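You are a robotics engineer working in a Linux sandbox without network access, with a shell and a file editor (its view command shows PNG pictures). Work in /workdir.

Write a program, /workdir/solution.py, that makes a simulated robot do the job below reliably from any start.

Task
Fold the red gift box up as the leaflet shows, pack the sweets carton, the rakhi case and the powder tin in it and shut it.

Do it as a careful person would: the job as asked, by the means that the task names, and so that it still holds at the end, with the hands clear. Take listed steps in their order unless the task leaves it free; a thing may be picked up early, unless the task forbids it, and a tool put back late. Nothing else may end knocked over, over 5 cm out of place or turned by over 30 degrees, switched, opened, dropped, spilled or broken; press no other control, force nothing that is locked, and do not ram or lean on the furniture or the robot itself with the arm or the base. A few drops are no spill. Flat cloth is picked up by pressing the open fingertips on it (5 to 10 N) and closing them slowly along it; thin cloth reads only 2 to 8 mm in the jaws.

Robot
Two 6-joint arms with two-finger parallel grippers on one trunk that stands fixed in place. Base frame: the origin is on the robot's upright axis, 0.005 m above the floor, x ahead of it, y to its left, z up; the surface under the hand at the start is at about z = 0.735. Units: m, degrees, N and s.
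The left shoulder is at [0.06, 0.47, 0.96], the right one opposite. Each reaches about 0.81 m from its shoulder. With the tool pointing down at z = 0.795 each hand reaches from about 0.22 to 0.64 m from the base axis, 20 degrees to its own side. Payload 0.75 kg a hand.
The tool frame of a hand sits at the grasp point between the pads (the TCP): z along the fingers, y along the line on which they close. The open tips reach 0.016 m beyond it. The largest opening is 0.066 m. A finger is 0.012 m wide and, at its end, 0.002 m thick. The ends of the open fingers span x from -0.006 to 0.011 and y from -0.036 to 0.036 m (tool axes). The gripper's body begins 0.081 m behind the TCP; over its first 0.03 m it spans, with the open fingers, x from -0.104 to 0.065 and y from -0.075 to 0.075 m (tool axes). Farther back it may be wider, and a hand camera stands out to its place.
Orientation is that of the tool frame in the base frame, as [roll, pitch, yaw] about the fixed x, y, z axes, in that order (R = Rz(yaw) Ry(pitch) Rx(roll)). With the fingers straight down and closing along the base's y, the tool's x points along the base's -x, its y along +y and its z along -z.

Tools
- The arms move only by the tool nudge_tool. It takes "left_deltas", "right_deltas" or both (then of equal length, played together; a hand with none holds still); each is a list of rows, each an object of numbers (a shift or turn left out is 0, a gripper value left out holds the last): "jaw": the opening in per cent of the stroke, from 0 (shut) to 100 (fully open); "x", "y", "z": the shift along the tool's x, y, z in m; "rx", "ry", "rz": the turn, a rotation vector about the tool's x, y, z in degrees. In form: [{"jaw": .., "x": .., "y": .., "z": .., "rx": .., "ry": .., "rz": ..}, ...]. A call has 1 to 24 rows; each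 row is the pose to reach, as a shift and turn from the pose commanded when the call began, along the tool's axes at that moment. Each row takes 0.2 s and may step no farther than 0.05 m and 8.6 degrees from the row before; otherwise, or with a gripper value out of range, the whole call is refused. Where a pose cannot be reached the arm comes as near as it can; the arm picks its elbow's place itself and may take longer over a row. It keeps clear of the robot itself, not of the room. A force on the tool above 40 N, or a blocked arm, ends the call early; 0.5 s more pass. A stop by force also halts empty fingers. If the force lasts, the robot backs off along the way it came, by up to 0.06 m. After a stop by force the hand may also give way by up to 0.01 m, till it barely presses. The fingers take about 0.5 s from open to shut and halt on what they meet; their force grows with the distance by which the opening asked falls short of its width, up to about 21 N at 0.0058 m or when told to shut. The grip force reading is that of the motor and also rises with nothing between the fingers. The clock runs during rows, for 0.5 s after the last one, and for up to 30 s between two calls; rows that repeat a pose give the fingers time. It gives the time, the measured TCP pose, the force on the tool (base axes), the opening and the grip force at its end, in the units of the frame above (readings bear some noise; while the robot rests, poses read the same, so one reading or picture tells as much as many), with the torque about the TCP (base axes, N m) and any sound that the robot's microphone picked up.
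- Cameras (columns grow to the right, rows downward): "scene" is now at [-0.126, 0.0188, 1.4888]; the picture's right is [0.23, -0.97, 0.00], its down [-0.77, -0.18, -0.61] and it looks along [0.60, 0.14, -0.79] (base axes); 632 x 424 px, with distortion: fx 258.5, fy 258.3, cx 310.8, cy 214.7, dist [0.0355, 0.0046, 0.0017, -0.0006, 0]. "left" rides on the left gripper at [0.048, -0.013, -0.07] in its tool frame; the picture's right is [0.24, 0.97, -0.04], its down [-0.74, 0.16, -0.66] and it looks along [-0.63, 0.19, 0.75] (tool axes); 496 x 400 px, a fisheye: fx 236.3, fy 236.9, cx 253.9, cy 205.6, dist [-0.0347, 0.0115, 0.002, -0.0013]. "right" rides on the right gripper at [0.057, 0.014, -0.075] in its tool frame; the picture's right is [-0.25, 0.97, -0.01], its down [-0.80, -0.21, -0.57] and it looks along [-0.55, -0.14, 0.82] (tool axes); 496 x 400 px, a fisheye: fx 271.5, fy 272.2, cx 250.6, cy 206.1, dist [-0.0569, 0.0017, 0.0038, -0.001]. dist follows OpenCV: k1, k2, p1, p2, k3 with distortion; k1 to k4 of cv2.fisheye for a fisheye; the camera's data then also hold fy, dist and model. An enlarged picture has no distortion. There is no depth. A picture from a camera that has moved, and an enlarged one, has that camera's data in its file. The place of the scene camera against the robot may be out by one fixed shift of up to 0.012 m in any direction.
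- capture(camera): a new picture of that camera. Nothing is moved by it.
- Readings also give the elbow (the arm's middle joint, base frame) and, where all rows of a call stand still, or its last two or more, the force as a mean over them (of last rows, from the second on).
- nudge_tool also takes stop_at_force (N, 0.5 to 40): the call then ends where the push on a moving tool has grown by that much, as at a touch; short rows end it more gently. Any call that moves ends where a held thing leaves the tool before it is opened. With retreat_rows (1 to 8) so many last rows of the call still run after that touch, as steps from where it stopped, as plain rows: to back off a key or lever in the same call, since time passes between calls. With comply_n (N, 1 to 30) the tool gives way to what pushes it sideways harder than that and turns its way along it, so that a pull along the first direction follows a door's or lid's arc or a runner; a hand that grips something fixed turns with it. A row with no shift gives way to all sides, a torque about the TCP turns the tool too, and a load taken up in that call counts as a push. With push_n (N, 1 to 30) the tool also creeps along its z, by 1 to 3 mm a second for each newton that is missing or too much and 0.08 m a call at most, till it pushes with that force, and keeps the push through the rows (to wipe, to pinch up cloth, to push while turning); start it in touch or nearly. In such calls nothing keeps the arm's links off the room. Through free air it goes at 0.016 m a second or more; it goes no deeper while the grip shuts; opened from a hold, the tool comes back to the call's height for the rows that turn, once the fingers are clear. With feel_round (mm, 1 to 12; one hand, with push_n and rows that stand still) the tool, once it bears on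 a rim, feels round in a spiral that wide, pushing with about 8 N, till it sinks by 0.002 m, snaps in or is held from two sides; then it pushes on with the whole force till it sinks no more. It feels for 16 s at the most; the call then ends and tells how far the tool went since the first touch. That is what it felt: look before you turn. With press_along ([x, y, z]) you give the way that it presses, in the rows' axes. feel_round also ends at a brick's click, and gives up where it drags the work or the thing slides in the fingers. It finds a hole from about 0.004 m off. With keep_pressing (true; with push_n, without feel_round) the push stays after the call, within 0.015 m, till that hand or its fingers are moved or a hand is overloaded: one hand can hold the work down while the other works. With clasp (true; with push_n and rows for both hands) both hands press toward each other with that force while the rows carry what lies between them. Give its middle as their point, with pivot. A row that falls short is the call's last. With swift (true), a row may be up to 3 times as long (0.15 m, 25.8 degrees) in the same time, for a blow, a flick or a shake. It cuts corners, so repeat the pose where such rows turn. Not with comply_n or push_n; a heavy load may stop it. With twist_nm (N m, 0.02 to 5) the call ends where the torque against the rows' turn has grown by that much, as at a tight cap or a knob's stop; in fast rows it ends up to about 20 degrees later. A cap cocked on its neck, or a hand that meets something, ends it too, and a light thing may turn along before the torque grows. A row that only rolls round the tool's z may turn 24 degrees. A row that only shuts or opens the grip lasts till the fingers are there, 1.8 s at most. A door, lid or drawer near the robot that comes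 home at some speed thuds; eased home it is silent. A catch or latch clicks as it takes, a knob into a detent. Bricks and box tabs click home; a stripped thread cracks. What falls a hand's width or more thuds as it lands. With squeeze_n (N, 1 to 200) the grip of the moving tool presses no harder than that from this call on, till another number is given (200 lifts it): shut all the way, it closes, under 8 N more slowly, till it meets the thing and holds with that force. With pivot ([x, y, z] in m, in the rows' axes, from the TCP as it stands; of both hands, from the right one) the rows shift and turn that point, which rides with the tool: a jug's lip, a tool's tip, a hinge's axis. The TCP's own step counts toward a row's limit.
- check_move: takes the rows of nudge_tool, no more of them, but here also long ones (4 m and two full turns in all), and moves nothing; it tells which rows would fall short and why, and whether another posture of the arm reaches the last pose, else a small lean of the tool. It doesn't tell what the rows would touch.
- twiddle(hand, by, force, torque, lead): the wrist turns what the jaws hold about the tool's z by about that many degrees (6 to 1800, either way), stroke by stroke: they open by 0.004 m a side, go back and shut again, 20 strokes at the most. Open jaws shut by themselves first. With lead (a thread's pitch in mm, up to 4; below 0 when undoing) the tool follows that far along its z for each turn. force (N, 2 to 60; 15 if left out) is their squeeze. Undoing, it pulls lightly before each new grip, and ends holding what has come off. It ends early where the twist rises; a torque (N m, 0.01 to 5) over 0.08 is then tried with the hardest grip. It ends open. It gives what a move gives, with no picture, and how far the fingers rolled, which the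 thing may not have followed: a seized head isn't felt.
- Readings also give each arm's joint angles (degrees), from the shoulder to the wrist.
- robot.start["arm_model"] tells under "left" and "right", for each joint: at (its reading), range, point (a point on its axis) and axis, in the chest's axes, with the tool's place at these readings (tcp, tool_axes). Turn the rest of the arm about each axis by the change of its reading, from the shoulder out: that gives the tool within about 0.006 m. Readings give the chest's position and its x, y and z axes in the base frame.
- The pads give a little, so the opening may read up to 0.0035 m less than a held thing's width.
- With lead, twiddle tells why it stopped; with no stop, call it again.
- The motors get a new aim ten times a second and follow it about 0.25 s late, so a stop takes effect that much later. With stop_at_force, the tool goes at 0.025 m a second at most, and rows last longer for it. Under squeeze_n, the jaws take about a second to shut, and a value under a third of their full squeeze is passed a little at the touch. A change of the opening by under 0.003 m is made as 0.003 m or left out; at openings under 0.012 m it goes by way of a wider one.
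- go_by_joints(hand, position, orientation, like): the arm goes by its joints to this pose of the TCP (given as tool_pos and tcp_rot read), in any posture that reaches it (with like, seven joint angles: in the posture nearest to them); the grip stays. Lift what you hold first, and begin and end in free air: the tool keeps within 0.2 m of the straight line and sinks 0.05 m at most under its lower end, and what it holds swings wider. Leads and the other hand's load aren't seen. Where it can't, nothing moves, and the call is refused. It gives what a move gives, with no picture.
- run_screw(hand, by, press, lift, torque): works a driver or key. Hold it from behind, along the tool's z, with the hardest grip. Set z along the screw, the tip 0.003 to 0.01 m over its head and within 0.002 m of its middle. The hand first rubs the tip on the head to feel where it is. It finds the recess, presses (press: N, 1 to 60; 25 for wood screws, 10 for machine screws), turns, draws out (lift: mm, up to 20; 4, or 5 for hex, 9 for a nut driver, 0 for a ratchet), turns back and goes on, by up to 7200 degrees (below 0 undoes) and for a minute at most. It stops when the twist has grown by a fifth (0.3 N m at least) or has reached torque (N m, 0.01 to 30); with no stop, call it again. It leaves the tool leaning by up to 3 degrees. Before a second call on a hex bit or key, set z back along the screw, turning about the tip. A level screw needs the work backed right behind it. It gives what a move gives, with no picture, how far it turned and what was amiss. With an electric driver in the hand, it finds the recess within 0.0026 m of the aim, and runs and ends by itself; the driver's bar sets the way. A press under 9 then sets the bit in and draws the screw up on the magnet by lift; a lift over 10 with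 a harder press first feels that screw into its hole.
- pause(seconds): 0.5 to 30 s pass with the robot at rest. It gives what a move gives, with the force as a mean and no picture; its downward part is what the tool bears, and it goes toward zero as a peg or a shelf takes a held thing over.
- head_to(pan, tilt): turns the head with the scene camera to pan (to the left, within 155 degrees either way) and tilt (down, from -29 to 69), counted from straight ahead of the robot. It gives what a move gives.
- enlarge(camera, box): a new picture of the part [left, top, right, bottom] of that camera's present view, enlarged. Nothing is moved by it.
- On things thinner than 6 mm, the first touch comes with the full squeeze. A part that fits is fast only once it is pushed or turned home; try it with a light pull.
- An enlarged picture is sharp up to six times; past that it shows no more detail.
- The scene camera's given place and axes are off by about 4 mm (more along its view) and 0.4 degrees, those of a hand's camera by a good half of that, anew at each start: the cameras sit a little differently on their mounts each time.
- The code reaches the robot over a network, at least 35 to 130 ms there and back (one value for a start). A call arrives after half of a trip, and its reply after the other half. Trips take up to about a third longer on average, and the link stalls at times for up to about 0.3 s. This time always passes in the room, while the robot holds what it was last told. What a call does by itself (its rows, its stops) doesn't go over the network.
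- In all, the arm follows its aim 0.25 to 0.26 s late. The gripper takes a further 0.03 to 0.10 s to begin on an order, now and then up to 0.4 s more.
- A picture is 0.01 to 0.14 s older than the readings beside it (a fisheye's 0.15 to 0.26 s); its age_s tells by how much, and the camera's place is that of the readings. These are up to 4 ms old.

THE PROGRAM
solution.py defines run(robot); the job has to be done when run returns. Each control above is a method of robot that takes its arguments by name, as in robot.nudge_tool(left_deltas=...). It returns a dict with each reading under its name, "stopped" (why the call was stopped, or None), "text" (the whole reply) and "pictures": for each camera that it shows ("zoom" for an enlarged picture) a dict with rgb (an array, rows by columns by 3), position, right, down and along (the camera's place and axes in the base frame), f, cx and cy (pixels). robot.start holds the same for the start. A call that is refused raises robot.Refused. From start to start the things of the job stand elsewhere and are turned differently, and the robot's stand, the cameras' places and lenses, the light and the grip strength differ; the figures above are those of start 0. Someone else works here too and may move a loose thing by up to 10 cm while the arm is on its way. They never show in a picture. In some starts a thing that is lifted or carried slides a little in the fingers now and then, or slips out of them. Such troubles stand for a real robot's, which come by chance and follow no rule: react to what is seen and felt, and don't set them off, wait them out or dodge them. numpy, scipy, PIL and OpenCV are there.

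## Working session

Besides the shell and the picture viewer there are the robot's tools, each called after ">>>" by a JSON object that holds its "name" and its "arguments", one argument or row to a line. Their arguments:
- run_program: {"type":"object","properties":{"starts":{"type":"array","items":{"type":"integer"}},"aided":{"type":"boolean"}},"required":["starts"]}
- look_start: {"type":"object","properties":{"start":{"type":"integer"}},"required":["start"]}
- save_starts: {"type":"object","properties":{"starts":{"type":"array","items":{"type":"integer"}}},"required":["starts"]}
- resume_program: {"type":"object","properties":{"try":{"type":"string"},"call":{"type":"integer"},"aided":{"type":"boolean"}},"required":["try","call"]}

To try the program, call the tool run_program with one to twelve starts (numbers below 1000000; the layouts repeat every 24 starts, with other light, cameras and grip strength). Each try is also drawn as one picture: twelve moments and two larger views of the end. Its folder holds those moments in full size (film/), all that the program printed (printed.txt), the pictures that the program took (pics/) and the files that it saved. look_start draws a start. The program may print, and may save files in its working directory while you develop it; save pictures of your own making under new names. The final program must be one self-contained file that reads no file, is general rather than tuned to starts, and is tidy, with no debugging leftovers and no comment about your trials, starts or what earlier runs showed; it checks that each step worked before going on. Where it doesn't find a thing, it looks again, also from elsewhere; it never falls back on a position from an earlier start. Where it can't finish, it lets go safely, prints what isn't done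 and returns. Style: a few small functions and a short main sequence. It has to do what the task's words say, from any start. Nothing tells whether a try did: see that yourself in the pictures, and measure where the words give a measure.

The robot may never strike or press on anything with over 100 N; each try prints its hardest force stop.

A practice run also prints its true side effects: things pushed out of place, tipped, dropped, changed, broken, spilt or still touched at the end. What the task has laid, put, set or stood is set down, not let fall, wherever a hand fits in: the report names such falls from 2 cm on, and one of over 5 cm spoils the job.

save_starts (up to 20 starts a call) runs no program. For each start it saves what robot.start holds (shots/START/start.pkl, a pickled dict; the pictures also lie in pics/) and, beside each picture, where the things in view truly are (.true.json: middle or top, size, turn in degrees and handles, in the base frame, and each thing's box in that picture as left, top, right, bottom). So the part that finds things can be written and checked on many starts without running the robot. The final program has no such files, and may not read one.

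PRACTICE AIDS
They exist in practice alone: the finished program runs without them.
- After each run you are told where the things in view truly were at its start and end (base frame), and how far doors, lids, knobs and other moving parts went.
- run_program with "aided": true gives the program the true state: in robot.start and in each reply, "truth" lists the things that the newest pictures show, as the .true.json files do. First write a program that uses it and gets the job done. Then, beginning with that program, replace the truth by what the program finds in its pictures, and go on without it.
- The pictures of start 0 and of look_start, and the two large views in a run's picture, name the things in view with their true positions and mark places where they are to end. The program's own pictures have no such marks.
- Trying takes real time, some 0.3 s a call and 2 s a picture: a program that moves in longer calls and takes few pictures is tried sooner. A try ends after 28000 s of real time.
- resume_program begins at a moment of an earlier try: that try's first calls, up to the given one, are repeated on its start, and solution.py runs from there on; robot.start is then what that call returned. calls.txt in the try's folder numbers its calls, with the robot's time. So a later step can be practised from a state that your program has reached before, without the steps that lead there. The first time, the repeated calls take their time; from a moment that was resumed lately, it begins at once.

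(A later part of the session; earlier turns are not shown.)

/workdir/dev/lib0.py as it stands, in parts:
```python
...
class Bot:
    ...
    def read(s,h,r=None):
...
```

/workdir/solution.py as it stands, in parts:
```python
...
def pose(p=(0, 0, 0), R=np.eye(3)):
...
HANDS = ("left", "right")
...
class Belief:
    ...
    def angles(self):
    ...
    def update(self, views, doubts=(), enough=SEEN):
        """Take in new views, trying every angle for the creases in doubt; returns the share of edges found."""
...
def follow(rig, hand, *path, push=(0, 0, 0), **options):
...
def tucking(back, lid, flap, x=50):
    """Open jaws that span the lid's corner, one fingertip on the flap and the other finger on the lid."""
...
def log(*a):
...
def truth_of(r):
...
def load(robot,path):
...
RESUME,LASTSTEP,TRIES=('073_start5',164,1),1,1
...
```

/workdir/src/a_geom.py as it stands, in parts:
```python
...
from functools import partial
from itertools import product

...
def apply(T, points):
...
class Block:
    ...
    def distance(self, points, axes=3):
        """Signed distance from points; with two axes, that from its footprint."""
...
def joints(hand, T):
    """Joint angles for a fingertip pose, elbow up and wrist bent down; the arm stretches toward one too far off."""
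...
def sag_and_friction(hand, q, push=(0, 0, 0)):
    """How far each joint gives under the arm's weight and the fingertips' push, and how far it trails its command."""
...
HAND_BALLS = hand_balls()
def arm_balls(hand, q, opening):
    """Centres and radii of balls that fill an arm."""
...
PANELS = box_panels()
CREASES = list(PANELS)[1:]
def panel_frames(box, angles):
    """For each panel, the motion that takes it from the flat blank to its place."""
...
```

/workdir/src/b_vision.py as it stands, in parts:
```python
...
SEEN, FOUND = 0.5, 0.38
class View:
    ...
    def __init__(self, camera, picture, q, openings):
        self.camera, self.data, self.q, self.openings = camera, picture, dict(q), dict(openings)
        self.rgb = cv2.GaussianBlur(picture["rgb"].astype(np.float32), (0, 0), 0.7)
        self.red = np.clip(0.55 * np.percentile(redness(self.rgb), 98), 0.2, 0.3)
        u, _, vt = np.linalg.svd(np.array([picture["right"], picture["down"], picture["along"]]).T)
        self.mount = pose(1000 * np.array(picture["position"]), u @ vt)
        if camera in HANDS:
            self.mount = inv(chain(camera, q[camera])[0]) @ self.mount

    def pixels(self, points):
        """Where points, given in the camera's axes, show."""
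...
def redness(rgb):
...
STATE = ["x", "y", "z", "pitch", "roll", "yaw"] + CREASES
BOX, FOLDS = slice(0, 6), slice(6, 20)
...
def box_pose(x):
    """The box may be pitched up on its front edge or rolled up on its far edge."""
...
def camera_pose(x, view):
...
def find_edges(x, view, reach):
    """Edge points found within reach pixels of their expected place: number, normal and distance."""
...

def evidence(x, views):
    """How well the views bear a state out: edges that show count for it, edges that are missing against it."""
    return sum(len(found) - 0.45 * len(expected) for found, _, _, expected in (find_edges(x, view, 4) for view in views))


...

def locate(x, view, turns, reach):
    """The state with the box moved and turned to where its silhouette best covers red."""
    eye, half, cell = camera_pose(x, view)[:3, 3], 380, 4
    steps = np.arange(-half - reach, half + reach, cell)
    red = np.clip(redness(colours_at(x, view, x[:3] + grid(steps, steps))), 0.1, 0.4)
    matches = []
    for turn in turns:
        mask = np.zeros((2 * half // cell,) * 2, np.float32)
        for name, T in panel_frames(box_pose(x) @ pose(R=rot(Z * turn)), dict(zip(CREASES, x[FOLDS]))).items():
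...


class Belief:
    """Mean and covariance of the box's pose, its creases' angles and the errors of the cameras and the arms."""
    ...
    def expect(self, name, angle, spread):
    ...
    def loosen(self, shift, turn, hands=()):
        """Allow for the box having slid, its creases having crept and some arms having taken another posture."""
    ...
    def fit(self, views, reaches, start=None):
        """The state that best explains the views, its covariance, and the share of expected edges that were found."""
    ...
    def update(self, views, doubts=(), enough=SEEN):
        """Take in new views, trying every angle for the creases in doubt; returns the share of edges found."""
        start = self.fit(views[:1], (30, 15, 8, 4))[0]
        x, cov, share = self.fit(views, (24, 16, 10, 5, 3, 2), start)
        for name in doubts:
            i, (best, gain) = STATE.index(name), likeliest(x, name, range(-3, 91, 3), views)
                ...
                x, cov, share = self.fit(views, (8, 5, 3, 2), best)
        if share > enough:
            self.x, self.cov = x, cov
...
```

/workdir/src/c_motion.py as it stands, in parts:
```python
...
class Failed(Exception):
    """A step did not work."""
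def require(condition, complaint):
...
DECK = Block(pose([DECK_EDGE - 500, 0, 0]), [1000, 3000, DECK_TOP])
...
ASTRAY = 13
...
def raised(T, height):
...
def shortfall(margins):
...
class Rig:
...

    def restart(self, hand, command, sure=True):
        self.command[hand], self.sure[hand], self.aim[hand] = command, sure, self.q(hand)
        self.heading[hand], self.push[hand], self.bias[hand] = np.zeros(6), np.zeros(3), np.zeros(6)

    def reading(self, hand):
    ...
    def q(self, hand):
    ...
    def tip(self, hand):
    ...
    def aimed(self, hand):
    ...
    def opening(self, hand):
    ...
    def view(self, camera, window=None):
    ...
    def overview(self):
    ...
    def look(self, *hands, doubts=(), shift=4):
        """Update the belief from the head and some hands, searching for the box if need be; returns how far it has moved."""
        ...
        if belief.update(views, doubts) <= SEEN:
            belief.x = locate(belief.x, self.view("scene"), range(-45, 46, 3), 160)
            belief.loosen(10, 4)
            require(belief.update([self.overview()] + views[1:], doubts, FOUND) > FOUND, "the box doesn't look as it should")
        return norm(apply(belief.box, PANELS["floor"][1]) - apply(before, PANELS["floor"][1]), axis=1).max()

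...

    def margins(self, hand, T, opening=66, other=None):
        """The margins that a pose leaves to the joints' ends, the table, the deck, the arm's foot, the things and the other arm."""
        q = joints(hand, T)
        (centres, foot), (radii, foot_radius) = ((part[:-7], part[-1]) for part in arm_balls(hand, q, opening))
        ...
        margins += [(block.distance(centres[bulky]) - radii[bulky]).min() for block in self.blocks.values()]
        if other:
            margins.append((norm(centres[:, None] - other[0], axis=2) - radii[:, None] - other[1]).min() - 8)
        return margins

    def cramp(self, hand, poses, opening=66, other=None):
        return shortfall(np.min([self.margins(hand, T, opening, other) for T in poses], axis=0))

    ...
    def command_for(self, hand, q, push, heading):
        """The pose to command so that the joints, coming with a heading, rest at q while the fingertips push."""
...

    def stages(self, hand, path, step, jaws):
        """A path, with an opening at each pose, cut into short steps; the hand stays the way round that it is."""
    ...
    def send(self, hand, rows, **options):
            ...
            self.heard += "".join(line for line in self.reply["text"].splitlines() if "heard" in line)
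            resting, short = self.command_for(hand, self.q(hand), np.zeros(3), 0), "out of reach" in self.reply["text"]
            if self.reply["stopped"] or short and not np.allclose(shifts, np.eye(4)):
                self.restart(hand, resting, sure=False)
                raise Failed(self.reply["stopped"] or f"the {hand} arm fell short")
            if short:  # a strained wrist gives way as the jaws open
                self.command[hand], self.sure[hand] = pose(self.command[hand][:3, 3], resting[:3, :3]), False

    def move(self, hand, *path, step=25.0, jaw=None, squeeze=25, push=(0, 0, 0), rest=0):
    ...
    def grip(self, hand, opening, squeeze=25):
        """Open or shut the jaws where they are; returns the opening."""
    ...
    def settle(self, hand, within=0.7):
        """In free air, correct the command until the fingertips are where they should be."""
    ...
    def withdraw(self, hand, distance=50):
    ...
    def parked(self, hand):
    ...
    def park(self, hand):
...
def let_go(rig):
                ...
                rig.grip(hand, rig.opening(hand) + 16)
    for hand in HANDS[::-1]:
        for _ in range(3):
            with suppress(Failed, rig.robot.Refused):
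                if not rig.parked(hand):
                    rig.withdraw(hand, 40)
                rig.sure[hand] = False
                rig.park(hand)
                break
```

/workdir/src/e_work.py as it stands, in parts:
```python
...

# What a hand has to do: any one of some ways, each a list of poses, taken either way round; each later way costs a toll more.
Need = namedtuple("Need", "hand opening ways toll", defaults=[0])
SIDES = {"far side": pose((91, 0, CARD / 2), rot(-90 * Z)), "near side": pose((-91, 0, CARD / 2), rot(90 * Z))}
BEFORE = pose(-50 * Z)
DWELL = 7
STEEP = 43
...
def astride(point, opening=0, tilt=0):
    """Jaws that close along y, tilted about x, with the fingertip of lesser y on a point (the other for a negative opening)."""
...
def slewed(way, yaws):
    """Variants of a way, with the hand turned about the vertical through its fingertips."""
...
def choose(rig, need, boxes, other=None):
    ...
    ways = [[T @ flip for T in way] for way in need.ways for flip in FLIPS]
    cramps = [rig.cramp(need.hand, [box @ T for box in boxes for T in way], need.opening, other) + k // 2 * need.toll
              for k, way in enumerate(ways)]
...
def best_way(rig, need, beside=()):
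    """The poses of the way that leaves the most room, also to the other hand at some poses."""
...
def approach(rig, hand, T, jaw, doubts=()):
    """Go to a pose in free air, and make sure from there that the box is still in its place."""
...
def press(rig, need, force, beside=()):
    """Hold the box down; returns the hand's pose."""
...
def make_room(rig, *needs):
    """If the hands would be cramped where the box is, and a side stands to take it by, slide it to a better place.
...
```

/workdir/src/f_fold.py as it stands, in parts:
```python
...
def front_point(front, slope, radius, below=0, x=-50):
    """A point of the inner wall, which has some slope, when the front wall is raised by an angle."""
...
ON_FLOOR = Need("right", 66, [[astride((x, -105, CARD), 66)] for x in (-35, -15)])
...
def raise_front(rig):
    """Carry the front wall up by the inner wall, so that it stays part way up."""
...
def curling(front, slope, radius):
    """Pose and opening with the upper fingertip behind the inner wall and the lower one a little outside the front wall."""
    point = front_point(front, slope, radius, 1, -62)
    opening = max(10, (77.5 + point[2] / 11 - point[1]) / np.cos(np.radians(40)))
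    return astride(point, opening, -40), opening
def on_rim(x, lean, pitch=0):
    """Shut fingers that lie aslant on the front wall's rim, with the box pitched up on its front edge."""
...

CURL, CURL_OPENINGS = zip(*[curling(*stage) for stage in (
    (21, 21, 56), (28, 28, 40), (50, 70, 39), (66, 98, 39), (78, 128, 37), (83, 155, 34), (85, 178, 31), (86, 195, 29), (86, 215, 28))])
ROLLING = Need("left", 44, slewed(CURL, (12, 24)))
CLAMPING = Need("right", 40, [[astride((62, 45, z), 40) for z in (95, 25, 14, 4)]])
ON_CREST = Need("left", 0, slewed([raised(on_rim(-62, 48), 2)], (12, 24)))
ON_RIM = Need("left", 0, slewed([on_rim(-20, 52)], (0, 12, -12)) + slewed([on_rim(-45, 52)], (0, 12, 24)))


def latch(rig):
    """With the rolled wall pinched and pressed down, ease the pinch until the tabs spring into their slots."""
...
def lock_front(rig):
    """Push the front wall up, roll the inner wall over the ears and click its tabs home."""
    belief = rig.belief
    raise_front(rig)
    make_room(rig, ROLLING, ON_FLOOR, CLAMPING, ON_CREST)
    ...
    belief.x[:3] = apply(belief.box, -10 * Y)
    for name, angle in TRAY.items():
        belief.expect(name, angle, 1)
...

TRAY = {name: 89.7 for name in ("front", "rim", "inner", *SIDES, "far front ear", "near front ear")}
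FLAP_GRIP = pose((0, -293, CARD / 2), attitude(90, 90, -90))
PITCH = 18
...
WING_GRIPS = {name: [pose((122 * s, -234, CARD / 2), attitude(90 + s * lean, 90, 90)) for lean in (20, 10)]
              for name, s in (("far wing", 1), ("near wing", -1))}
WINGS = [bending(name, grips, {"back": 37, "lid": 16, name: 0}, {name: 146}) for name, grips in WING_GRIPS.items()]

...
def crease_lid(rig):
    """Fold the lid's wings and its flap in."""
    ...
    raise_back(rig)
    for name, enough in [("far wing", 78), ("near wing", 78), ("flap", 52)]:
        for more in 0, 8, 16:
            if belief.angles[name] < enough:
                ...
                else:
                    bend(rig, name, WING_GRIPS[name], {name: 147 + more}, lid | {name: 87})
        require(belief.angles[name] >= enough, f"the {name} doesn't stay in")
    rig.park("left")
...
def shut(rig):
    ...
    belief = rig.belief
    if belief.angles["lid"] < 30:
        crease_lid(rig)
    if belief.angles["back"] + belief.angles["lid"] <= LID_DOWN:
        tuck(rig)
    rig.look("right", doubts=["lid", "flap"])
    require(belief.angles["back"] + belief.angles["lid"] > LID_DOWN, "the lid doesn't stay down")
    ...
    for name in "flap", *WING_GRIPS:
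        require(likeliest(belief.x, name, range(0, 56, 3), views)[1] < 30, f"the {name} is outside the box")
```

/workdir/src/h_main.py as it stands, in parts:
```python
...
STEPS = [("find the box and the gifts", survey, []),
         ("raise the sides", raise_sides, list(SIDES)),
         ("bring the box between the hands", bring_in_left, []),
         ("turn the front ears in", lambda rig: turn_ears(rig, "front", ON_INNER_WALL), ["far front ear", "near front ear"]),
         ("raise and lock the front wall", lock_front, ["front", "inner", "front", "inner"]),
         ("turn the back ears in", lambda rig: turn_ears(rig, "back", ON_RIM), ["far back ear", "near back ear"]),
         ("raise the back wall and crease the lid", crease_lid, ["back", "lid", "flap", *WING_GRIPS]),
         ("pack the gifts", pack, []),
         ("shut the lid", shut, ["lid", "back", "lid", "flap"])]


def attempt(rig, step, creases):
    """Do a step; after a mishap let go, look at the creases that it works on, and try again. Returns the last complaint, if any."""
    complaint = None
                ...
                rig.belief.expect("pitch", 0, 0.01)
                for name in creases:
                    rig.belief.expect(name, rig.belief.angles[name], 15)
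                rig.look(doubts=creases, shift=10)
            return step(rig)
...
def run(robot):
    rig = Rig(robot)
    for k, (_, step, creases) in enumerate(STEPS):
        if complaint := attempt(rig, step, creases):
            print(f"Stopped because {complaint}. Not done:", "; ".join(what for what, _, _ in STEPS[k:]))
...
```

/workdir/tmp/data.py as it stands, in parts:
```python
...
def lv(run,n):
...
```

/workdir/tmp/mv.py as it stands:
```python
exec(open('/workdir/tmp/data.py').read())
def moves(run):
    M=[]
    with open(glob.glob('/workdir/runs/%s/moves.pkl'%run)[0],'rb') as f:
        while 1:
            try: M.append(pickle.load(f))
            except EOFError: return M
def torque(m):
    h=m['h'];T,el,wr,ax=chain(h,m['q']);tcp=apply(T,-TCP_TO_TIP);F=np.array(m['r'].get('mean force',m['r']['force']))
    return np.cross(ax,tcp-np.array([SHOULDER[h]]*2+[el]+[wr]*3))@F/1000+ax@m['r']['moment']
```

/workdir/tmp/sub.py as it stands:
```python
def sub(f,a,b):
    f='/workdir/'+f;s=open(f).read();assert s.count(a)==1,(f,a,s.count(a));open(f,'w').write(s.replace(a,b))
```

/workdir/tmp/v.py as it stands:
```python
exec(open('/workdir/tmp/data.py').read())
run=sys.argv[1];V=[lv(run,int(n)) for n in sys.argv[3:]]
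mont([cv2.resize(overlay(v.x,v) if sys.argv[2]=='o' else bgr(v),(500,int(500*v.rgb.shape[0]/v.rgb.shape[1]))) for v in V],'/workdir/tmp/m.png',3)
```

View /workdir/tmp/m.png

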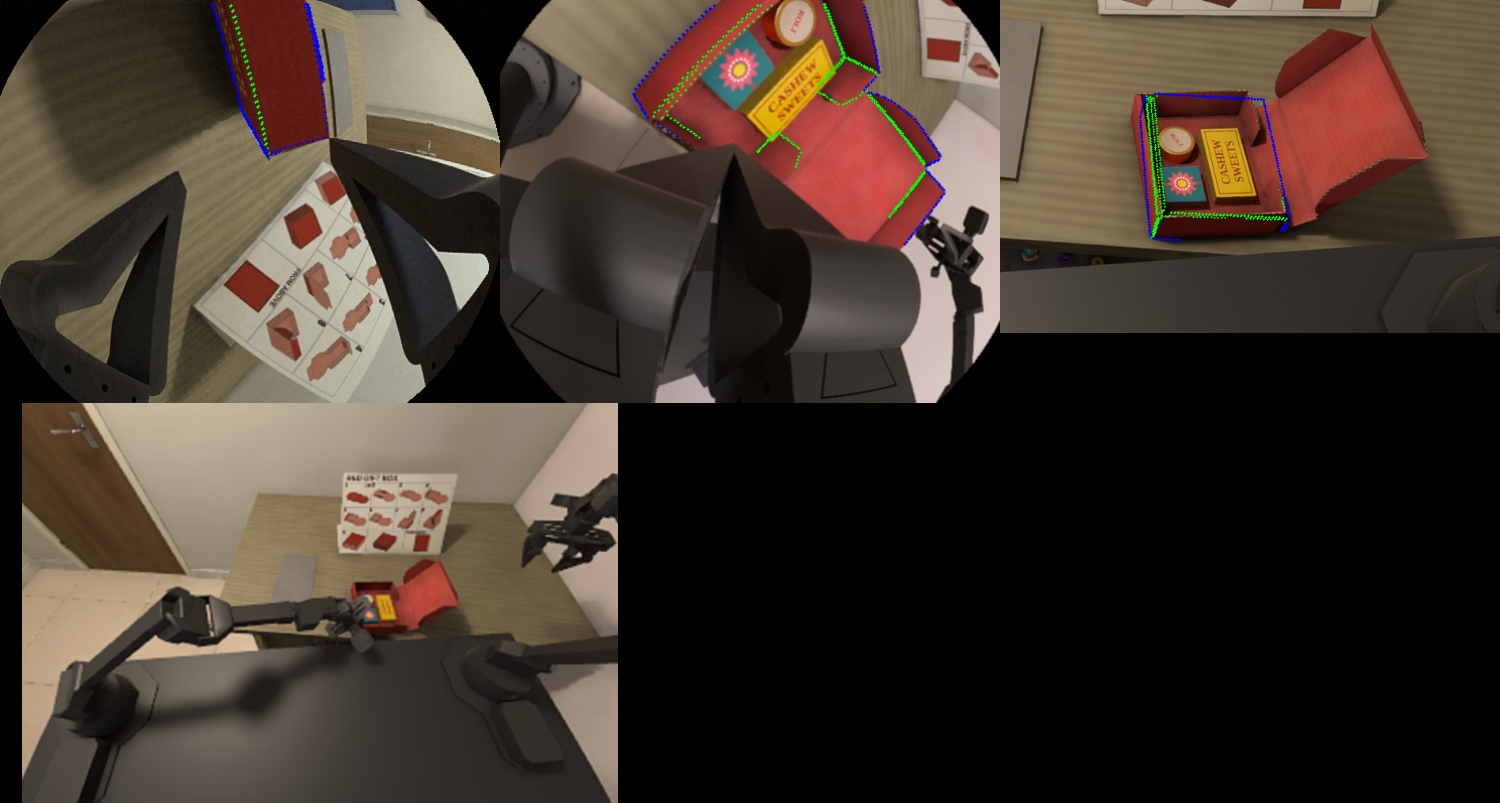

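```bash
cd /workdir && cat > tmp/e.py <<'EOF'
exec(open('tmp/sub.py').read())
f='src/c_motion.py'
sub(f,'''            resting, short = self.command_for(hand, self.q(hand), np.zeros(3), 0), "out of reach" in self.reply["text"]
            if self.reply["stopped"] or short and not np.allclose(shifts, np.eye(4)):
                self.restart(hand, resting, sure=False)
                raise Failed(self.reply["stopped"] or f"the {hand} arm fell short")
            if short:  # a strained wrist gives way as the jaws open
                self.command[hand], self.sure[hand] = pose(self.command[hand][:3, 3], resting[:3, :3]), False
''','''            stopped, short = self.reply["stopped"], "out of reach" in self.reply["text"]
            if stopped or short and not np.allclose(shifts, np.eye(4)):
                for halted in HANDS if stopped else [hand]:
                    self.restart(halted, self.resting(halted), sure=False)
                raise Failed(stopped or f"the {hand} arm fell short")
            if short:  # a strained wrist gives way as the jaws open
                self.command[hand], self.sure[hand] = pose(self.command[hand][:3, 3], self.resting(hand)[:3, :3]), False
''')
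sub(f,'''    def stages(self''','''    def resting(self, hand):
        """The command that holds an arm where it is."""
        return self.command_for(hand, self.q(hand), np.zeros(3), 0)

    def stages(self''')
EOF
python3 tmp/e.py; cat > dev/p3.py <<'EOF'
def allt(rig,tag,cams=('scene',)):
    A={};b=None
    for c in cams:
        rig.overview() if c=='scene' else rig.view(c)
        a,bb=truth_of(rig.robot.last);A.update(a);b=bb or b
    T=inv(rig.belief.box)
    log(rig.robot.n,tag,*[A.get(k,'?') for k in('back','lid','flap','far wing','near wing','far side','far back ear')],b,(T@rig.tip('right')-T@rig.aimed('right'))[:3,3],np.round(rig.reply['right_force']))
def run(robot):
    rig=load(robot,'/workdir/runs/%s/state%d.pkl'%RESUME[:2]);belief=rig.belief
    back, lid, flap = [rig.belief.angles[name] for name in ("back", "lid", "flap")];log(back,lid,flap)
    stages = [(back, lid, flap), (54, 24, flap + 5), (72, 32, flap + 5), (82, 37, flap + 5), (89, 42, 75), (90, 48, 88),
              (90, 54, 100), (89, 60, 110), (88, 65, 114)]
    try:
        for s in stages:
            follow(rig,'right',tucking(*s),step=8);allt(rig,np.round(s),('scene','left'))
    except Failed as e: log('fail',e)
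EOF
./rs 073_start7 562 8 && cat dev/p3.py >> solution.py
```

```text
(no output)
```

>>> {"name": "resume_program", "arguments": {
  "try": "073_start7",
  "call": 562,
  "aided": true
}}

```text
start 7: the program ran to its end; ended at 987 s after 16 calls; force stops 1, the hardest at 40 N; side effects: gift roll is still touched; gift lid is still touched; gift flap is still touched; picture: runs/079_start7/film.png
truly, at the start (base frame, m): red gift box middle [0.375, -0.298, 0.74], turned -165.0 degrees; sweets carton middle [0.41, 0.031, 0.757], turned -66.0 degrees; red gift box inside top [0.375, -0.299, 0.741], turned -165.0 degrees; rakhi case middle [0.503, -0.005, 0.757], turned 169.0 degrees; powder tin middle [0.579, -0.024, 0.758], turned 164.0 degrees; red gift box right side middle [0.262, -0.329, 0.74], turned to 0.0 degrees (shut 90.0, open 0.0); red gift box back wall middle [0.401, -0.395, 0.74], turned to -0.0 degrees (shut 90.0, open 0.0); red gift box front wall middle [0.348, -0.201, 0.74], turned to -0.0 degrees (shut 90.0, open 0.0); red gift box right back ear middle [0.288, -0.425, 0.74], turned to 0.0 degrees (shut 90.0, open 0.0); red gift box right front ear middle [0.235, -0.231, 0.74], turned to -0.0 degrees (shut 90.0, open 0.0); red gift box wall top middle [0.341, -0.173, 0.74], turned to -0.0 degrees (shut 90.0, open 0.0); red gift box left side middle [0.488, -0.267, 0.74], turned to -0.0 degrees (shut 90.0, open 0.0); red gift box inner wall middle [0.333, -0.146, 0.74], turned to -0.0 degrees (shut 90.0, open 0.0); red gift box left back ear middle [0.514, -0.364, 0.74], turned to 0.0 degrees (shut 90.0, open 0.0); red gift box left front ear middle [0.461, -0.169, 0.74], turned to -0.0 degrees (shut 90.0, open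 0.0); red gift box lid middle [0.427, -0.489, 0.74], turned to 0.0 degrees (shut 90.0, open 0.0)
truly, at the end (base frame, m): red gift box middle [0.338, -0.267, 0.74], turned 177.0 degrees; sweets carton middle [0.339, -0.301, 0.75], turned -3.0 degrees; red gift box inside top [0.338, -0.268, 0.741], turned 177.0 degrees; rakhi case middle [0.312, -0.236, 0.75], turned -94.0 degrees; powder tin middle [0.377, -0.244, 0.751], turned -156.0 degrees; red gift box lid flap middle [0.34, -0.238, 0.892], turned to 87.2 degrees (shut 90.0, open 0.0); red gift box left lid wing middle [0.428, -0.287, 0.839], turned to 79.2 degrees (shut 90.0, open 0.0); red gift box lid middle [0.336, -0.3, 0.848], turned to 38.8 degrees (shut 90.0, open 0.0); red gift box wall top middle [0.342, -0.195, 0.792], turned to 89.3 degrees (shut 90.0, open 0.0); red gift box right side middle [0.247, -0.262, 0.766], turned to 89.3 degrees (shut 90.0, open 0.0); red gift box front wall middle [0.343, -0.192, 0.766], turned to 89.5 degrees (shut 90.0, open 0.0); red gift box right lid wing middle [0.248, -0.276, 0.839], turned to 84.5 degrees (shut 90.0, open 0.0); red gift box left side middle [0.429, -0.273, 0.766], turned to 89.1 degrees (shut 90.0, open 0.0); red gift box left back ear middle [0.397, -0.343, 0.766], turned to 89.5 degrees (shut 90.0, open 0.0); red gift box right back ear middle [0.27, -0.336, 0.766], turned to 89.5 degrees (shut 90.0, open 0.0); red gift box back wall middle [0.334, -0.342, 0.766], turned to 88.7 degrees (shut 90.0, open 0.0)
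truly, parts that move: red gift box right side turns from 90 (shut) to 0 (open) degrees: 0 at the start, 0 to 143.8 on the way, 89.3 at the end; red gift box back wall turns from 90 (shut) to 0 (open) degrees: -0 at the start, -2.3 to 88.7 on the way, 88.7 at the end; red gift box front wall turns from 90 (shut) to 0 (open) degrees: -0 at the start, -2.3 to 92.2 on the way, 89.5 at the end; red gift box right back ear turns from 90 (shut) to 0 (open) degrees: 0 at the start, -12.6 to 142 on the way, 89.5 at the end; red gift box right front ear turns from 90 (shut) to 0 (open) degrees: -0 at the start, -12.7 to 143.4 on the way, 89.6 at the end; red gift box wall top turns from 90 (shut) to 0 (open) degrees: -0 at the start, -4.2 to 90.7 on the way, 89.3 at the end; red gift box left side turns from 90 (shut) to 0 (open) degrees: -0 at the start, -0 to 144.5 on the way, 89.1 at the end; red gift box inner wall turns from 90 (shut) to 0 (open) degrees: -0 at the start, -0 to 124.8 on the way, 89.9 at the end
```

```bash
cd /workdir && ./lg 079
```

```text
28.847760403063734 18.404485743392797 61.778286824037906
565 [29. 18. 62.] ? 15.8 60.4 83.7 84.5 ? ? (333, -272, 740, -7, 0) [-1.9 -0.8 0.7] [ 1. -1. 5.]
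568 [54. 24. 67.] ? 25.7 62.6 83.7 84.5 ? ? (333, -272, 740, -7, 0) [-1. -1. 0.3] [ 8. -5. -2.]
571 [72. 32. 67.] ? 32.4 69.3 83.7 84.5 ? 89.0 (333, -272, 740, -7, 0) [-1.8 -0.1 -1.7] [-4. -1. 4.]
574 [82. 37. 67.] ? 35.2 66.3 83.7 84.5 90.5 ? (333, -272, 740, -7, 0) [-0.4 0.1 0.9] [-7. -1. 2.]
577 [89 42 75] ? 39.5 78.5 81.1 84.5 89.7 ? (336, -268, 740, -4, 0) [ 4.5 -1.5 5.1] [-13. -9. 15.]
 !! 578 stopped in row 3 (right hand) the force on the tool passed its limit at 40 N (the readings are from after the stop); the commanded pose is now the measured one
fail stopped in row 3 (right hand) the force on the tool passed its limit at 40 N (the readings are from after the stop); the commanded pose is now the measured one
```

```bash
cd /workdir && cat > tmp/q5.py <<'EOF'
exec(open('/workdir/tmp/mv.py').read())
for run in '073_start9 073_start6 073_start7 068_start0 068_start2 072_start9 073_start5'.split():
    out=[]
    for m in moves(run):
        h=m['h'];c,r=arm_balls(h,joints(h,m['cmd']),1000*m['r']['grip_width']);d=(DECK.distance(c)-r)[:-7];k=d.argmin()
        c0,_=arm_balls(h,m['aim'],0);out.append((round(d[k]),m['n'],h[0],int(k-len(HAND_BALLS)),c[k].round(),'aim %.0f'%(DECK.distance(c0)-r)[:-7].min(),round(m['push'][2])))
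    print(run,*sorted(out,key=lambda o:o[0])[:2])
EOF
python3 tmp/q5.py | sed 's/array//g;s/  */ /g'; cat dev/fake.py
```

```text
073_start9 (-9, 331, 'l', -2, ([210., -86., 838.]), 'aim 26', -26) (12, 42, 'r', -7, ([ 223., -320., 845.]), 'aim 19', -22)
073_start6 (0, 351, 'l', -2, ([220., -83., 827.]), 'aim 24', -26) (0, 356, 'l', -2, ([220., -83., 827.]), 'aim 24', -26)
073_start7 (-8, 42, 'r', -7, ([ 202., -391., 841.]), 'aim -0', -22) (-7, 56, 'r', -7, ([ 202., -391., 842.]), 'aim -1', -22)
068_start0 (11, 184, 'r', -7, ([ 223., -201., 831.]), 'aim 17', -22) (14, 200, 'r', -11, ([ 226., -201., 831.]), 'aim 19', -22)
068_start2 (-4, 120, 'r', -7, ([206., -91., 843.]), 'aim 6', -22) (-3, 106, 'r', -7, ([207., -90., 843.]), 'aim 8', -22)
072_start9 (-3, 350, 'l', -2, ([216., -90., 836.]), 'aim 27', -26) (23, 349, 'l', -2, ([ 221., -101., 877.]), 'aim 27', -10)
073_start5 (14, 369, 'l', -2, ([234., 53., 787.]), 'aim 18', -14) (18, 90, 'r', -7, ([ 195., -229., 876.]), 'aim 12', 0)
"""Dry run: a perfect robot without physics or pictures, to check reach and margins. usage: fake.py layouts..."""
import sys,traceback
sys.path.insert(0,'/workdir/tmp');exec(open('/workdir/tmp/data.py').read())
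WHY=['q2lo','q1','q2hi','q4','q35','reach','table','deck','foot']
def layout(s):
    f='/workdir/tmp/layout%d.pkl'%s
    if not os.path.exists(f):
        V=allv(RUNS[s]);x=V[-1].x;v=V[0];B={'leaflet':find_leaflet(x,v)}
        for n,k in GIFTS.items(): B[n]=refine(x,v,k,spot(x,v,k,np.array([500,0,x[2]+9]),450))[0]
        B['board']=spot(x,v,BOARD,B['rakhi case'].frame[:3,3]-9*Z,90)
        pickle.dump((x,{k:(b.frame,b.size) for k,b in B.items()}),open(f,'wb'))
    x,B=pickle.load(open(f,'rb'));return x,{k:Block(*b) for k,b in B.items()}
class Fake:
    class Refused(Exception): pass
    start=pickle.load(open('/workdir/shots/0/start.pkl','rb'))
def send(rig,hand,rows,**o):
    T=chain(hand,rig.aim[hand])[0]@pose(-TCP_TO_TIP);r=rig.reply
    r[hand+'_tool_pos']=T[:3,3]/1000;r[hand+'_tcp_rot']=Rotation.from_matrix(T[:3,:3]).as_euler('xyz',degrees=True)
    other=rig.other_arm(hand);m=[];names=[f.name for f in traceback.extract_stack()[2:-1] if f.name not in('follow','move','<lambda>')]
    for C,j in rows:
        if j is not None: r[hand+'_grip_width']=max(j,1.4,rig.blocks[rig.gift].size[1] if 'move_gift' in names else 0)/1000
        q=joints(hand,C);q=q+sag_and_friction(hand,q,rig.push[hand])[0];T=true_tip(rig.belief.x,hand,q)
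        m.append(min(zip(rig.margins(hand,T,rig.opening(hand),other),WHY+list(rig.blocks)+['arm'])))
        if 'travel' in names or 'move_gift' in names:
            c,rad=arm_balls(hand,joints(hand,T),rig.opening(hand));m.append((min((b.distance(c)-rad).min() for b in obstacles(rig,'')[:14])+4,'BOX'))
    if min(m)[0]<LIM:
        k=(hand[0],min(m)[1],'/'.join(names[-3:]));TIGHT[k]=min(TIGHT.get(k,99),round(min(m)[0]))
    rig.command[hand]=rows[-1][0];rig.t+=len(rows)*.2+.6;rig.heard='click click'
Rig.send=send;Rig.look=lambda *a,**k:1;Rig.wait=lambda r,s:setattr(r,'t',r.t+s);Rig.view=lambda *a,**k:None
Rig.home=lambda r,h:(r.restart(h,PARK[h]),r.aim.update({h:joints(h,PARK[h])}),r.send(h,[(PARK[h],None)]))
def calibrate(rig,hand):
    for p in LOOKOUTS[hand]: rig.travel(hand,lookout(rig,hand,*p),jaw=66,rest=2)
    rig.park(hand)
def sight(rig,name,view,point,reach): rig.gift=name;return norm(rig.blocks[name].frame[:3,3]-point)<reach
find_gift=lambda rig,n:setattr(rig,'gift',n) or [rig.park(h) for h in HANDS]
_refine=refine
def refine(x,v,k,b): return _refine(x,v,k,b) if v else (b,1)
likeliest=lambda *a:(0,0);Rig.overview=lambda r:None
_s,_mg=slide,move_gift
def slide(rig,goal,g): _s(rig,goal,g);OUT.append('%s>%s'%(traceback.extract_stack()[-3].name,rig.belief.x[[0,1,5]].round().astype(int)))
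def move_gift(rig,n,h,a,b): _mg(rig,n,h,a,b);OUT.append('%s:%s%.0f%s'%(n[-4:],h[0],np.degrees(np.arccos(-a[2,2]*.99999)),'' if in_slot(rig,n) else b[:2,3].round().astype(int)))
LIM=0
_pt,_dn=plan_transfer,draw_nearer
def plan_transfer(rig,n):
    p=_pt(rig,n);OUT.append('(%s%.0f)'%(n[0],p[0]/1000));return p
def draw_nearer(rig,n):
    _dn(rig,n);b=rig.blocks[n];p=b.frame[:3,3];h=min(HANDS,key=lambda h:norm(p-SHOULDER[h]));p-=70*unit((p-SHOULDER[h])*[1,1,0]);OUT.append('DRAW')
def dry(tag,x,B):
    global TIGHT,OUT
    TIGHT={};OUT=[];rig=Rig(Fake());rig.reply=dict(rig.reply);rig.t=0;rig.belief.x=x;rig.blocks=B;t=time.time()
    rig.table=cv2.convexHull(np.float32(np.r_[edges_in_space(x)[0],B['board'].footprint(),B['leaflet'].footprint()][:,:2]))
    OUT.append(str(x[[0,1,5]].round().astype(int)))
    for h in HANDS: rig.home(h)
    calibrate(rig,'right')
    try:
        for w,step,_ in STEPS[1:]: step(rig)
    except Failed as e: OUT.append('FAILED %s'%e)
    print(tag,*OUT,'t=%.0f cpu=%.0f'%(rig.t,time.time()-t));print('    ','; '.join('%s %s %s %d'%(*k,v) for k,v in TIGHT.items()),flush=True)
if __name__=='__main__':
    for s in sys.argv[1:]: dry(s,*layout(int(s)))
```

```bash
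cd /workdir && cat > tmp/e.py <<'EOF'
exec(open('tmp/sub.py').read())
f='src/c_motion.py'
sub(f,'''            if stopped or short and not np.allclose(shifts, np.eye(4)):
                for halted in HANDS if stopped else [hand]:
                    self.restart(halted, self.resting(halted), sure=False)
                raise Failed(stopped or f"the {hand} arm fell short")
            if short:  # a strained wrist gives way as the jaws open
                self.command[hand], self.sure[hand] = pose(self.command[hand][:3, 3], self.resting(hand)[:3, :3]), False
''','''            if stopped:
                for halted in HANDS:
                    self.lose_track(halted)
                raise Failed(stopped)
            if short and not np.allclose(shifts, np.eye(4)):
                self.lose_track(hand, self.push[hand])
                raise Failed(f"the {hand} arm fell short")
            if short:  # a strained wrist gives way as the jaws open
                relaxed = self.command_for(hand, self.q(hand), np.zeros(3), 0)
                self.command[hand], self.sure[hand] = pose(self.command[hand][:3, 3], relaxed[:3, :3]), False
''')
sub(f,'''    def resting(self, hand):
        """The command that holds an arm where it is."""
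        return self.command_for(hand, self.q(hand), np.zeros(3), 0)

''','')
sub(f,'''    def restart(self, hand, command, sure=True):
        self.command[hand], self.sure[hand], self.aim[hand] = command, sure, self.q(hand)
        self.heading[hand], self.push[hand], self.bias[hand] = np.zeros(6), np.zeros(3), np.zeros(6)
''','''    def restart(self, hand, command):
        self.command[hand], self.sure[hand], self.aim[hand] = command, True, self.q(hand)
        self.heading[hand], self.push[hand], self.bias[hand] = np.zeros(6), np.zeros(3), np.zeros(6)

    def lose_track(self, hand, push=(0, 0, 0)):
        """The robot has changed an arm's command: estimate it from where the arm is."""
        self.restart(hand, self.command_for(hand, self.q(hand), push, 0))
        self.sure[hand] = False
''')
sub(f,'''                if not rig.parked(hand):
                    rig.withdraw(hand, 40)
                rig.sure[hand] = False
''','''                if not rig.parked(hand):
                    rig.withdraw(hand, 40)
                    lag = rig.lag(hand)
                    rig.lose_track(hand)
                    require(lag < ASTRAY, "the hand is still held up")
''')
sub(f,'''    for hand in HANDS[::-1]:
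        for _ in range(3):''','''    for hand in HANDS[::-1]:
        for _ in range(5):''')
sub(f,'''    def margins(self, hand, T, opening=66, other=None):
        """The margins that a pose leaves to the joints' ends, the table, the deck, the arm's foot, the things and the other arm."""
''','''    def margins(self, hand, T, opening=66, other=None, force=0):
        """The margins that a pose leaves to the joints' ends, the table, the deck, the arm's foot, the things and the other arm.

        The command that presses down with a force has to clear the deck as well."""
''')
sub(f,'''        if other:
            margins.append(''','''        if force:
            strained = arm_balls(hand, q - 1.6 * sag_and_friction(hand, q, -force * Z)[0], opening)[0][:-7]
            margins.append((DECK.distance(strained) - radii).min() + 3)
        if other:
            margins.append(''')
sub(f,'''    def cramp(self, hand, poses, opening=66, other=None):
        return shortfall(np.min([self.margins(hand, T, opening, other) for T in poses], axis=0))''','''    def cramp(self, hand, poses, *conditions):
        return shortfall(np.min([self.margins(hand, T, *conditions) for T in poses], axis=0))''')
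sub(f,'''            belief.x = locate(belief.x, self.view("scene"), range(-45, 46, 3), 160)
            belief.loosen(10, 4)
            require(belief.update([self.overview()] + views[1:], doubts, FOUND) > FOUND, "the box doesn't look as it should")
''','''            believed, belief.x = belief.x, locate(belief.x, self.view("scene"), range(-45, 46, 3), 160)
            belief.loosen(10, 4)
            if belief.update([self.overview()] + views[1:], doubts, FOUND) <= FOUND:
                belief.x = believed
                raise Failed("the box doesn't look as it should")
''')
f='src/e_work.py'
sub(f,'''each later way costs a toll more.
Need = namedtuple("Need", "hand opening ways toll", defaults=[0])''','''each later way costs a toll more.
# It may have to press down there with a force.
Need = namedtuple("Need", "hand opening ways toll force", defaults=[0, 0])''')
sub(f,'need.opening, other) + k','need.opening, other, need.force) + k')
f='src/f_fold.py'
sub(f,'''(77.5 + point[2] / 11 - point[1])''','''(80 + max(0, point[2] - 48) / 2.5 - point[1])''')
sub(f,'''CURL, CURL_OPENINGS = zip(*[curling(*stage) for stage in (
    (21, 21, 56), (28, 28, 40), (50, 70, 39), (66, 98, 39), (78, 128, 37), (83, 155, 34), (85, 178, 31), (86, 195, 29), (86, 215, 28))])
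ROLLING = Need("left", 44, slewed(CURL, (12, 24)))
CLAMPING = Need("right", 40, [[astride((62, 45, z), 40) for z in (95, 25, 14, 4)]])
ON_CREST = Need("left", 0, slewed([raised(on_rim(-62, 48), 2)], (12, 24)))
ON_RIM = Need("left", 0, slewed([on_rim(-20, 52)], (0, 12, -12)) + slewed([on_rim(-45, 52)], (0, 12, 24)))
''','''CURL = (21, 21, 52), (28, 28, 40), (50, 70, 39), (66, 98, 39), (78, 128, 37), (83, 155, 34), (85, 178, 31), (86, 195, 29), (86, 215, 28)
CLAMPING = Need("right", 44, [[astride((62, 47, z), 44) for z in (95, 44, 25, 14, 4)]])
ON_CREST = Need("left", 0, slewed([raised(on_rim(-62, 48), 2)], (12, 24)), force=30)
ON_RIM = Need("left", 0, slewed([on_rim(-20, 52)], (0, 12, -12)) + slewed([on_rim(-45, 52)], (0, 12, 24)), force=15)
TRAY = {name: 89.7 for name in ("front", "rim", "inner", *SIDES, "far front ear", "near front ear")}


def roll_inner_wall(rig):
    """While the right hand pins the floor, the left one pushes the front wall up and the inner wall over the ears, and holds it there."""
    belief = rig.belief
    bent = belief.angles["rim"] + belief.angles["inner"]
    curl, openings = zip(*[curling(front, max(slope, front + bent), radius) for front, slope, radius in CURL])
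    rolling = Need("left", 50, slewed(curl, (12, 24)))
    make_room(rig, rolling, ON_FLOOR, CLAMPING, ON_CREST)
    if not norm(rig.push["right"]):
        press(rig, ON_FLOOR, 20)
    curl = best_way(rig, rolling, best_way(rig, CLAMPING, curl[-1:]))
    approach(rig, "left", raised(curl[0], 10), 30)
    follow(rig, "left", *curl, jaw=openings, step=7)
    require(rig.lag("left") < 20, "the inner wall doesn't roll over")
    for name, angle, spread in ("front", 87, 5), ("rim", 12, 5), ("inner", 108, 15):
        belief.expect(name, angle, spread)


def pinch_inner_wall(rig):
    """The right hand takes the rolled wall over from the left one and pinches it against the ears."""
    belief, clamp = rig.belief, best_way(rig, CLAMPING)
    approach(rig, "right", clamp[0], CLAMPING.opening)
    aside = front_point(belief.angles["front"], 0, 0)[1] - 74.5
    above, touching, *depths = [pose(aside * Y) @ T for T in clamp]
    follow(rig, "right", above)
    rig.settle("right", 1.5)
    follow(rig, "right", touching, step=8)
    require(rig.lag("right") < 8, "the inner wall is caught on the ears")
    follow(rig, "right", depths[0], step=6)
    holding = inv(belief.box) @ rig.aimed("left")
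    follow(rig, "left", pose((0, 8, 18)) @ holding, pose((0, 50, 60)) @ holding, jaw=rig.opening("left") + 6)
    for lower in depths[1:]:
        if rig.grip("right", 0) < 7:
            break
        rig.grip("right", rig.opening("right") + 5)
        follow(rig, "right", lower, step=4)
    require(3 < rig.grip("right", 0) < 9, "the inner wall doesn't go down")
    belief.x[:3] = apply(belief.box, (aside - 3) * Y)
''')
a=open(f).read();i=a.index('    belief = rig.belief\n    raise_front(rig)');j=a.index('    for name, angle in TRAY.items():')
a=a[:i]+'''    belief, rig.heard = rig.belief, ""
    if belief.angles["front"] > 84:
        return
    raise_front(rig)
    roll_inner_wall(rig)
    pinch_inner_wall(rig)
'''+a[j:]
a=a.replace('''TRAY = {name: 89.7 for name in ("front", "rim", "inner", *SIDES, "far front ear", "near front ear")}
FLAP_GRIP''','FLAP_GRIP');open(f,'w').write(a)
sub(f,'[("far wing", 78), ("near wing", 78), ("flap", 52)]','[("far wing", 85), ("near wing", 85), ("flap", 56)]')
sub(f,'for more in 0, 8, 16:','for more in 0, 6, 12:')
sub(f,'{name: 147 + more}, lid | {name: 87}','{name: 153 + more}, lid | {name: 90}')
sub(f,'require(belief.angles[name] >= enough, f"the {name} doesn\'t stay in")','require(belief.angles[name] >= enough - 6, f"the {name} doesn\'t stay in")')
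sub(f,'{name: 146})','{name: 153})')
sub('src/e_work.py','DWELL = 7','DWELL = 9')
sub(f,'rig.look("right", doubts=["lid", "flap"])','rig.look("right", doubts=[sweep("back", "lid"), "lid", "flap"])')
sub(f,'likeliest(belief.x, name, range(0, 56, 3), views)[1] < 30','likeliest(belief.x, sweep(name)[:20], views)[1] < 30')
sub(f,'    if belief.angles["lid"] < 30:\n        crease_lid(rig)','    if belief.angles["back"] < 60:\n        crease_lid(rig)')
f='src/b_vision.py'
a=open(f).read();i=a.index('def evidence(');j=a.index('def locate(')
a=a[:i]+'''def covered_red(x, view):
    """By how many pixels the red ones in the box's silhouette outnumber the others, but for those as dark as the robot."""
    back, mask = inv(camera_pose(x, view)), np.zeros(view.votes.shape, np.uint8)
    for name, T in panel_frames(back @ box_pose(x), dict(zip(CREASES, x[FOLDS]))).items():
        cv2.fillConvexPoly(mask, np.int32(view.pixels(apply(T, PANELS[name][1])).round()), 1)
    return view.votes[mask > 0].sum()


def evidence(x, views):
    """How well the views, first the head's, bear a state out: what shows counts for it, what is missing against it."""
    edges = [find_edges(x, view, 4) for view in views]
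    return covered_red(x, views[0]) / 300 + sum(len(found) - 0.45 * len(expected) for found, _, _, expected in edges)


def sweep(*names, **fixed):
    """All the ways in which some creases may stand."""
    return [dict(zip(names, angles), **fixed) for angles in product(range(90, -4, -3 * len(names))[::-1], repeat=len(names))]


def likeliest(x, options, views):
    """Which of some options for the creases' angles the views bear out best, and the evidence that it gains."""
    scores = [evidence(np.array([option.get(name, value) for name, value in zip_longest(STATE, x)]), views) for option in options]
    return options[np.argmax(scores)], max(scores) - evidence(x, views)


'''+a[j:]
i=a.index('        for name in doubts:');j=a.index('        if share > enough:')
a=a[:i]+'''        for doubt in doubts:
            option, gain = likeliest(x, sweep(doubt) if doubt in CREASES else doubt, views)
            index = [STATE.index(name) for name in option]
            if abs(x[index] - list(option.values())).max() > 4 and gain > 3:
                for name, angle in option.items():
                    self.expect(name, angle, 4)
                x[index] = self.x[index]
                x, cov, share = self.fit(views, (12, 8, 5, 3, 2), x)
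'''+a[j:]
a=a.replace('''"""Take in new views, trying every angle for the creases in doubt; returns the share of edges found."""''','''"""Take in new views; returns the share of edges found. A doubt is a crease that may stand anyhow, or a list of options."""''')
a=a.replace('''        u, _, vt = np.linalg.svd''','''        self.votes = np.where(redness(self.rgb) > self.red, 1, -1 * (self.rgb.max(2) > 90))
        u, _, vt = np.linalg.svd''')
open(f,'w').write(a)
sub('src/a_geom.py','import product','import product, zip_longest')
f='src/h_main.py'
sub(f,'lock_front, ["front", "inner", "front", "inner"])','lock_front, [sweep("front", "inner", rim=8) + [TRAY], *SIDES])')
sub(f,'crease_lid, ["back", "lid", "flap", *WING_GRIPS])','crease_lid, [sweep("back", "lid"), "flap", *WING_GRIPS])')
sub(f,'shut, ["lid", "back", "lid", "flap"])','shut, [sweep("back", "lid"), "flap", *WING_GRIPS])')
sub(f,'''def attempt(rig, step, creases):
    """Do a step; after a mishap let go, look at the creases that it works on, and try again. Returns the last complaint, if any."""''','''def attempt(rig, step, doubts):
    """Do a step; after a mishap let go, see how the creases stand now, and try again. Returns the last complaint, if any."""''')
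sub(f,'''                for name in creases:
                    rig.belief.expect(name, rig.belief.angles[name], 15)
                rig.look(doubts=creases, shift=10)''','''                for name, angle in rig.belief.angles.items():
                    rig.belief.expect(name, angle, 0.1 + abs(angle) / 20)
                rig.look(doubts=doubts, shift=10)''')
sub(f,'''(_, step, creases) in enumerate(STEPS):
        if complaint := attempt(rig, step, creases)''','''(_, step, doubts) in enumerate(STEPS):
        if complaint := attempt(rig, step, doubts)''')
EOF
python3 tmp/e.py && cat > tmp/rec.py <<'EOF'
exec(open('/workdir/tmp/data.py').read())
TN={'front wall':'front','wall top':'rim','inner wall':'inner','back wall':'back','lid':'lid','lid flap':'flap'}
for run,n,k in [('073_start7',573,8),('073_start6',279,4),('073_start6',281,4),('073_start6',310,4),('073_start5',481,4),('073_start5',534,4),('073_start6',365,4)]:
    try: v=lv(run,n)
    except IndexError: print('no',run,n);continue
    b=Belief();b.x=v.x.copy();b.cov=v.cov.copy();t=time.time()
    for name,a in b.angles.items(): b.expect(name,a,.1+abs(a)/20)
    b.loosen(10,5);s=b.update([v],STEPS[k][2],0)
    print(run,n,'%.2f %.1fs'%(s,time.time()-t),b.x[[0,1,5]],b.x[FOLDS].round())
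EOF
python3 tmp/rec.py | sed 's/  */ /g'
```

```text
073_start7 573 0.77 2.5s [ 331.5 -269.6 -2.9] [89. 89. 91. 41. 17. 62. 91. 90. 88. 84. 89. 89. 88. 82.]
073_start6 279 0.51 2.1s [ 390.2 -224.9 -5.3] [83. 8. 20. 0. 0. 0. 80. 88. -0. 0. 57. 84. -0. 0.]
073_start6 281 0.74 2.1s [ 387.6 -252.2 -5.3] [54. 8. 31. -0. -0. -0. 80. 89. -0. 0. 59. 82. 0. -0.]
073_start6 310 0.77 2.1s [ 387. -287. -2.3] [54. 8. 36. -0. -0. -0. 82. 86. -0. 0. 60. 81. 0. 0.]
073_start5 481 0.80 2.1s [ 480.2 -226.1 29.4] [51. 11. 34. 0. 0. 0. 84. 89. -0. 0. 84. 88. 0. 0.]
073_start5 534 0.48 2.0s [ 521.3 -251.5 37.8] [15. 88. 91. 0. 0. 0. 86. 89. 0. 0. 70. 90. 0. -0.]
073_start6 365 0.84 2.0s [ 369.8 -258. -13.5] [95. 90. 90. -0. -0. 0. 92. 90. -0. -0. 61. 91. 0. 0.]
```

```bash
cd /workdir && cat > tmp/e.py <<'EOF'
exec(open('tmp/sub.py').read())
f='src/h_main.py'
sub(f,'+ [TRAY], *SIDES])','+ [TRAY]])')
sub(f,'raise_sides, list(SIDES))','raise_sides, [])')
f='src/f_fold.py'
a=open(f).read();i=a.index('    belief, rig.heard = rig.belief, ""');j=a.index('FLAP_GRIP = ')
a=a[:i]+'''    if rig.belief.angles["front"] < 80:
        raise_front(rig)
        roll_inner_wall(rig)
        rig.heard = ""
    if "click" not in rig.heard:
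        pinch_inner_wall(rig)
        latch(rig)
        rig.park("left")
        rig.grip("right", 26)
        rig.withdraw("right", 90)
        rig.look("right", doubts=["front"])
    require(rig.belief.angles["front"] >= 80, "the front wall sprang open")


'''+a[j:];open(f,'w').write(a)
sub(f,'''    belief.x[:3] = apply(belief.box, (aside - 3) * Y)
''','''    belief.x[:3] = apply(belief.box, (aside - 3) * Y)
    for name, angle in TRAY.items():
        belief.expect(name, angle, 1)
''')
sub(f,'''    holding = inv(belief.box) @ rig.aimed("left")
    follow(rig, "left", pose((0, 8, 18)) @ holding, pose((0, 50, 60)) @ holding, jaw=rig.opening("left") + 6)
''','''    if not rig.parked("left"):
        holding = inv(belief.box) @ rig.aimed("left")
        follow(rig, "left", pose((0, 8, 18)) @ holding, pose((0, 50, 60)) @ holding, jaw=rig.opening("left") + 6)
''')
sub('dev/fake.py','likeliest=lambda *a:(0,0)','likeliest=lambda *a:({},0)')
sub('dev/fake.py',"rig.heard='click click'","rig.heard='click click'*('latch' in names)")
EOF
python3 tmp/e.py; ./dry "0 5 9" "6 7 11"; ./rs 073_start7 547 8 99 3
```

```text
0 [388 -143 10] bring_in_left>[380 -202 2] roll_inner_wall>[392 -206 -10] FAILED the inner wall doesn't go down t=426 cpu=8
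 r arm turn_ears/bend/crease 0
5 [457 -98 20] raise_sides>[438 -139 21] raise_sides>[411 -145 8] bring_in_left>[419 -224 23] roll_inner_wall>[444 -222 -3] FAILED the inner wall doesn't go down t=465 cpu=11
 r arm turn_ears/bend/crease -7; l q4 lock_front/raise_front/take_inner_wall -9
9 [403 -357 -12] raise_sides>[419 -334 -24] bring_in_left>[344 -321 0] roll_inner_wall>[371 -259 -10] FAILED the inner wall doesn't go down t=445 cpu=14
 r q4 calibrate/travel -7; r arm turn_ears/bend/crease -1
6 [383 -213 -42] bring_in_left>[392 -216 -10] FAILED the inner wall doesn't go down t=388 cpu=6
 r q4 calibrate/travel -9
7 [367 -302 15] raise_sides>[376 -256 -11] bring_in_left>[365 -255 0] roll_inner_wall>[373 -257 -9] FAILED the inner wall doesn't go down t=432 cpu=10
 r q4 calibrate/travel -8; r deck raise_sides/rock_side -5; r arm turn_ears/bend/crease -5
11 [453 -258 -6] bring_in_left>[379 -244 1] roll_inner_wall>[387 -248 -8] FAILED the inner wall doesn't go down t=425 cpu=8
 r arm turn_ears/bend/crease -6
```

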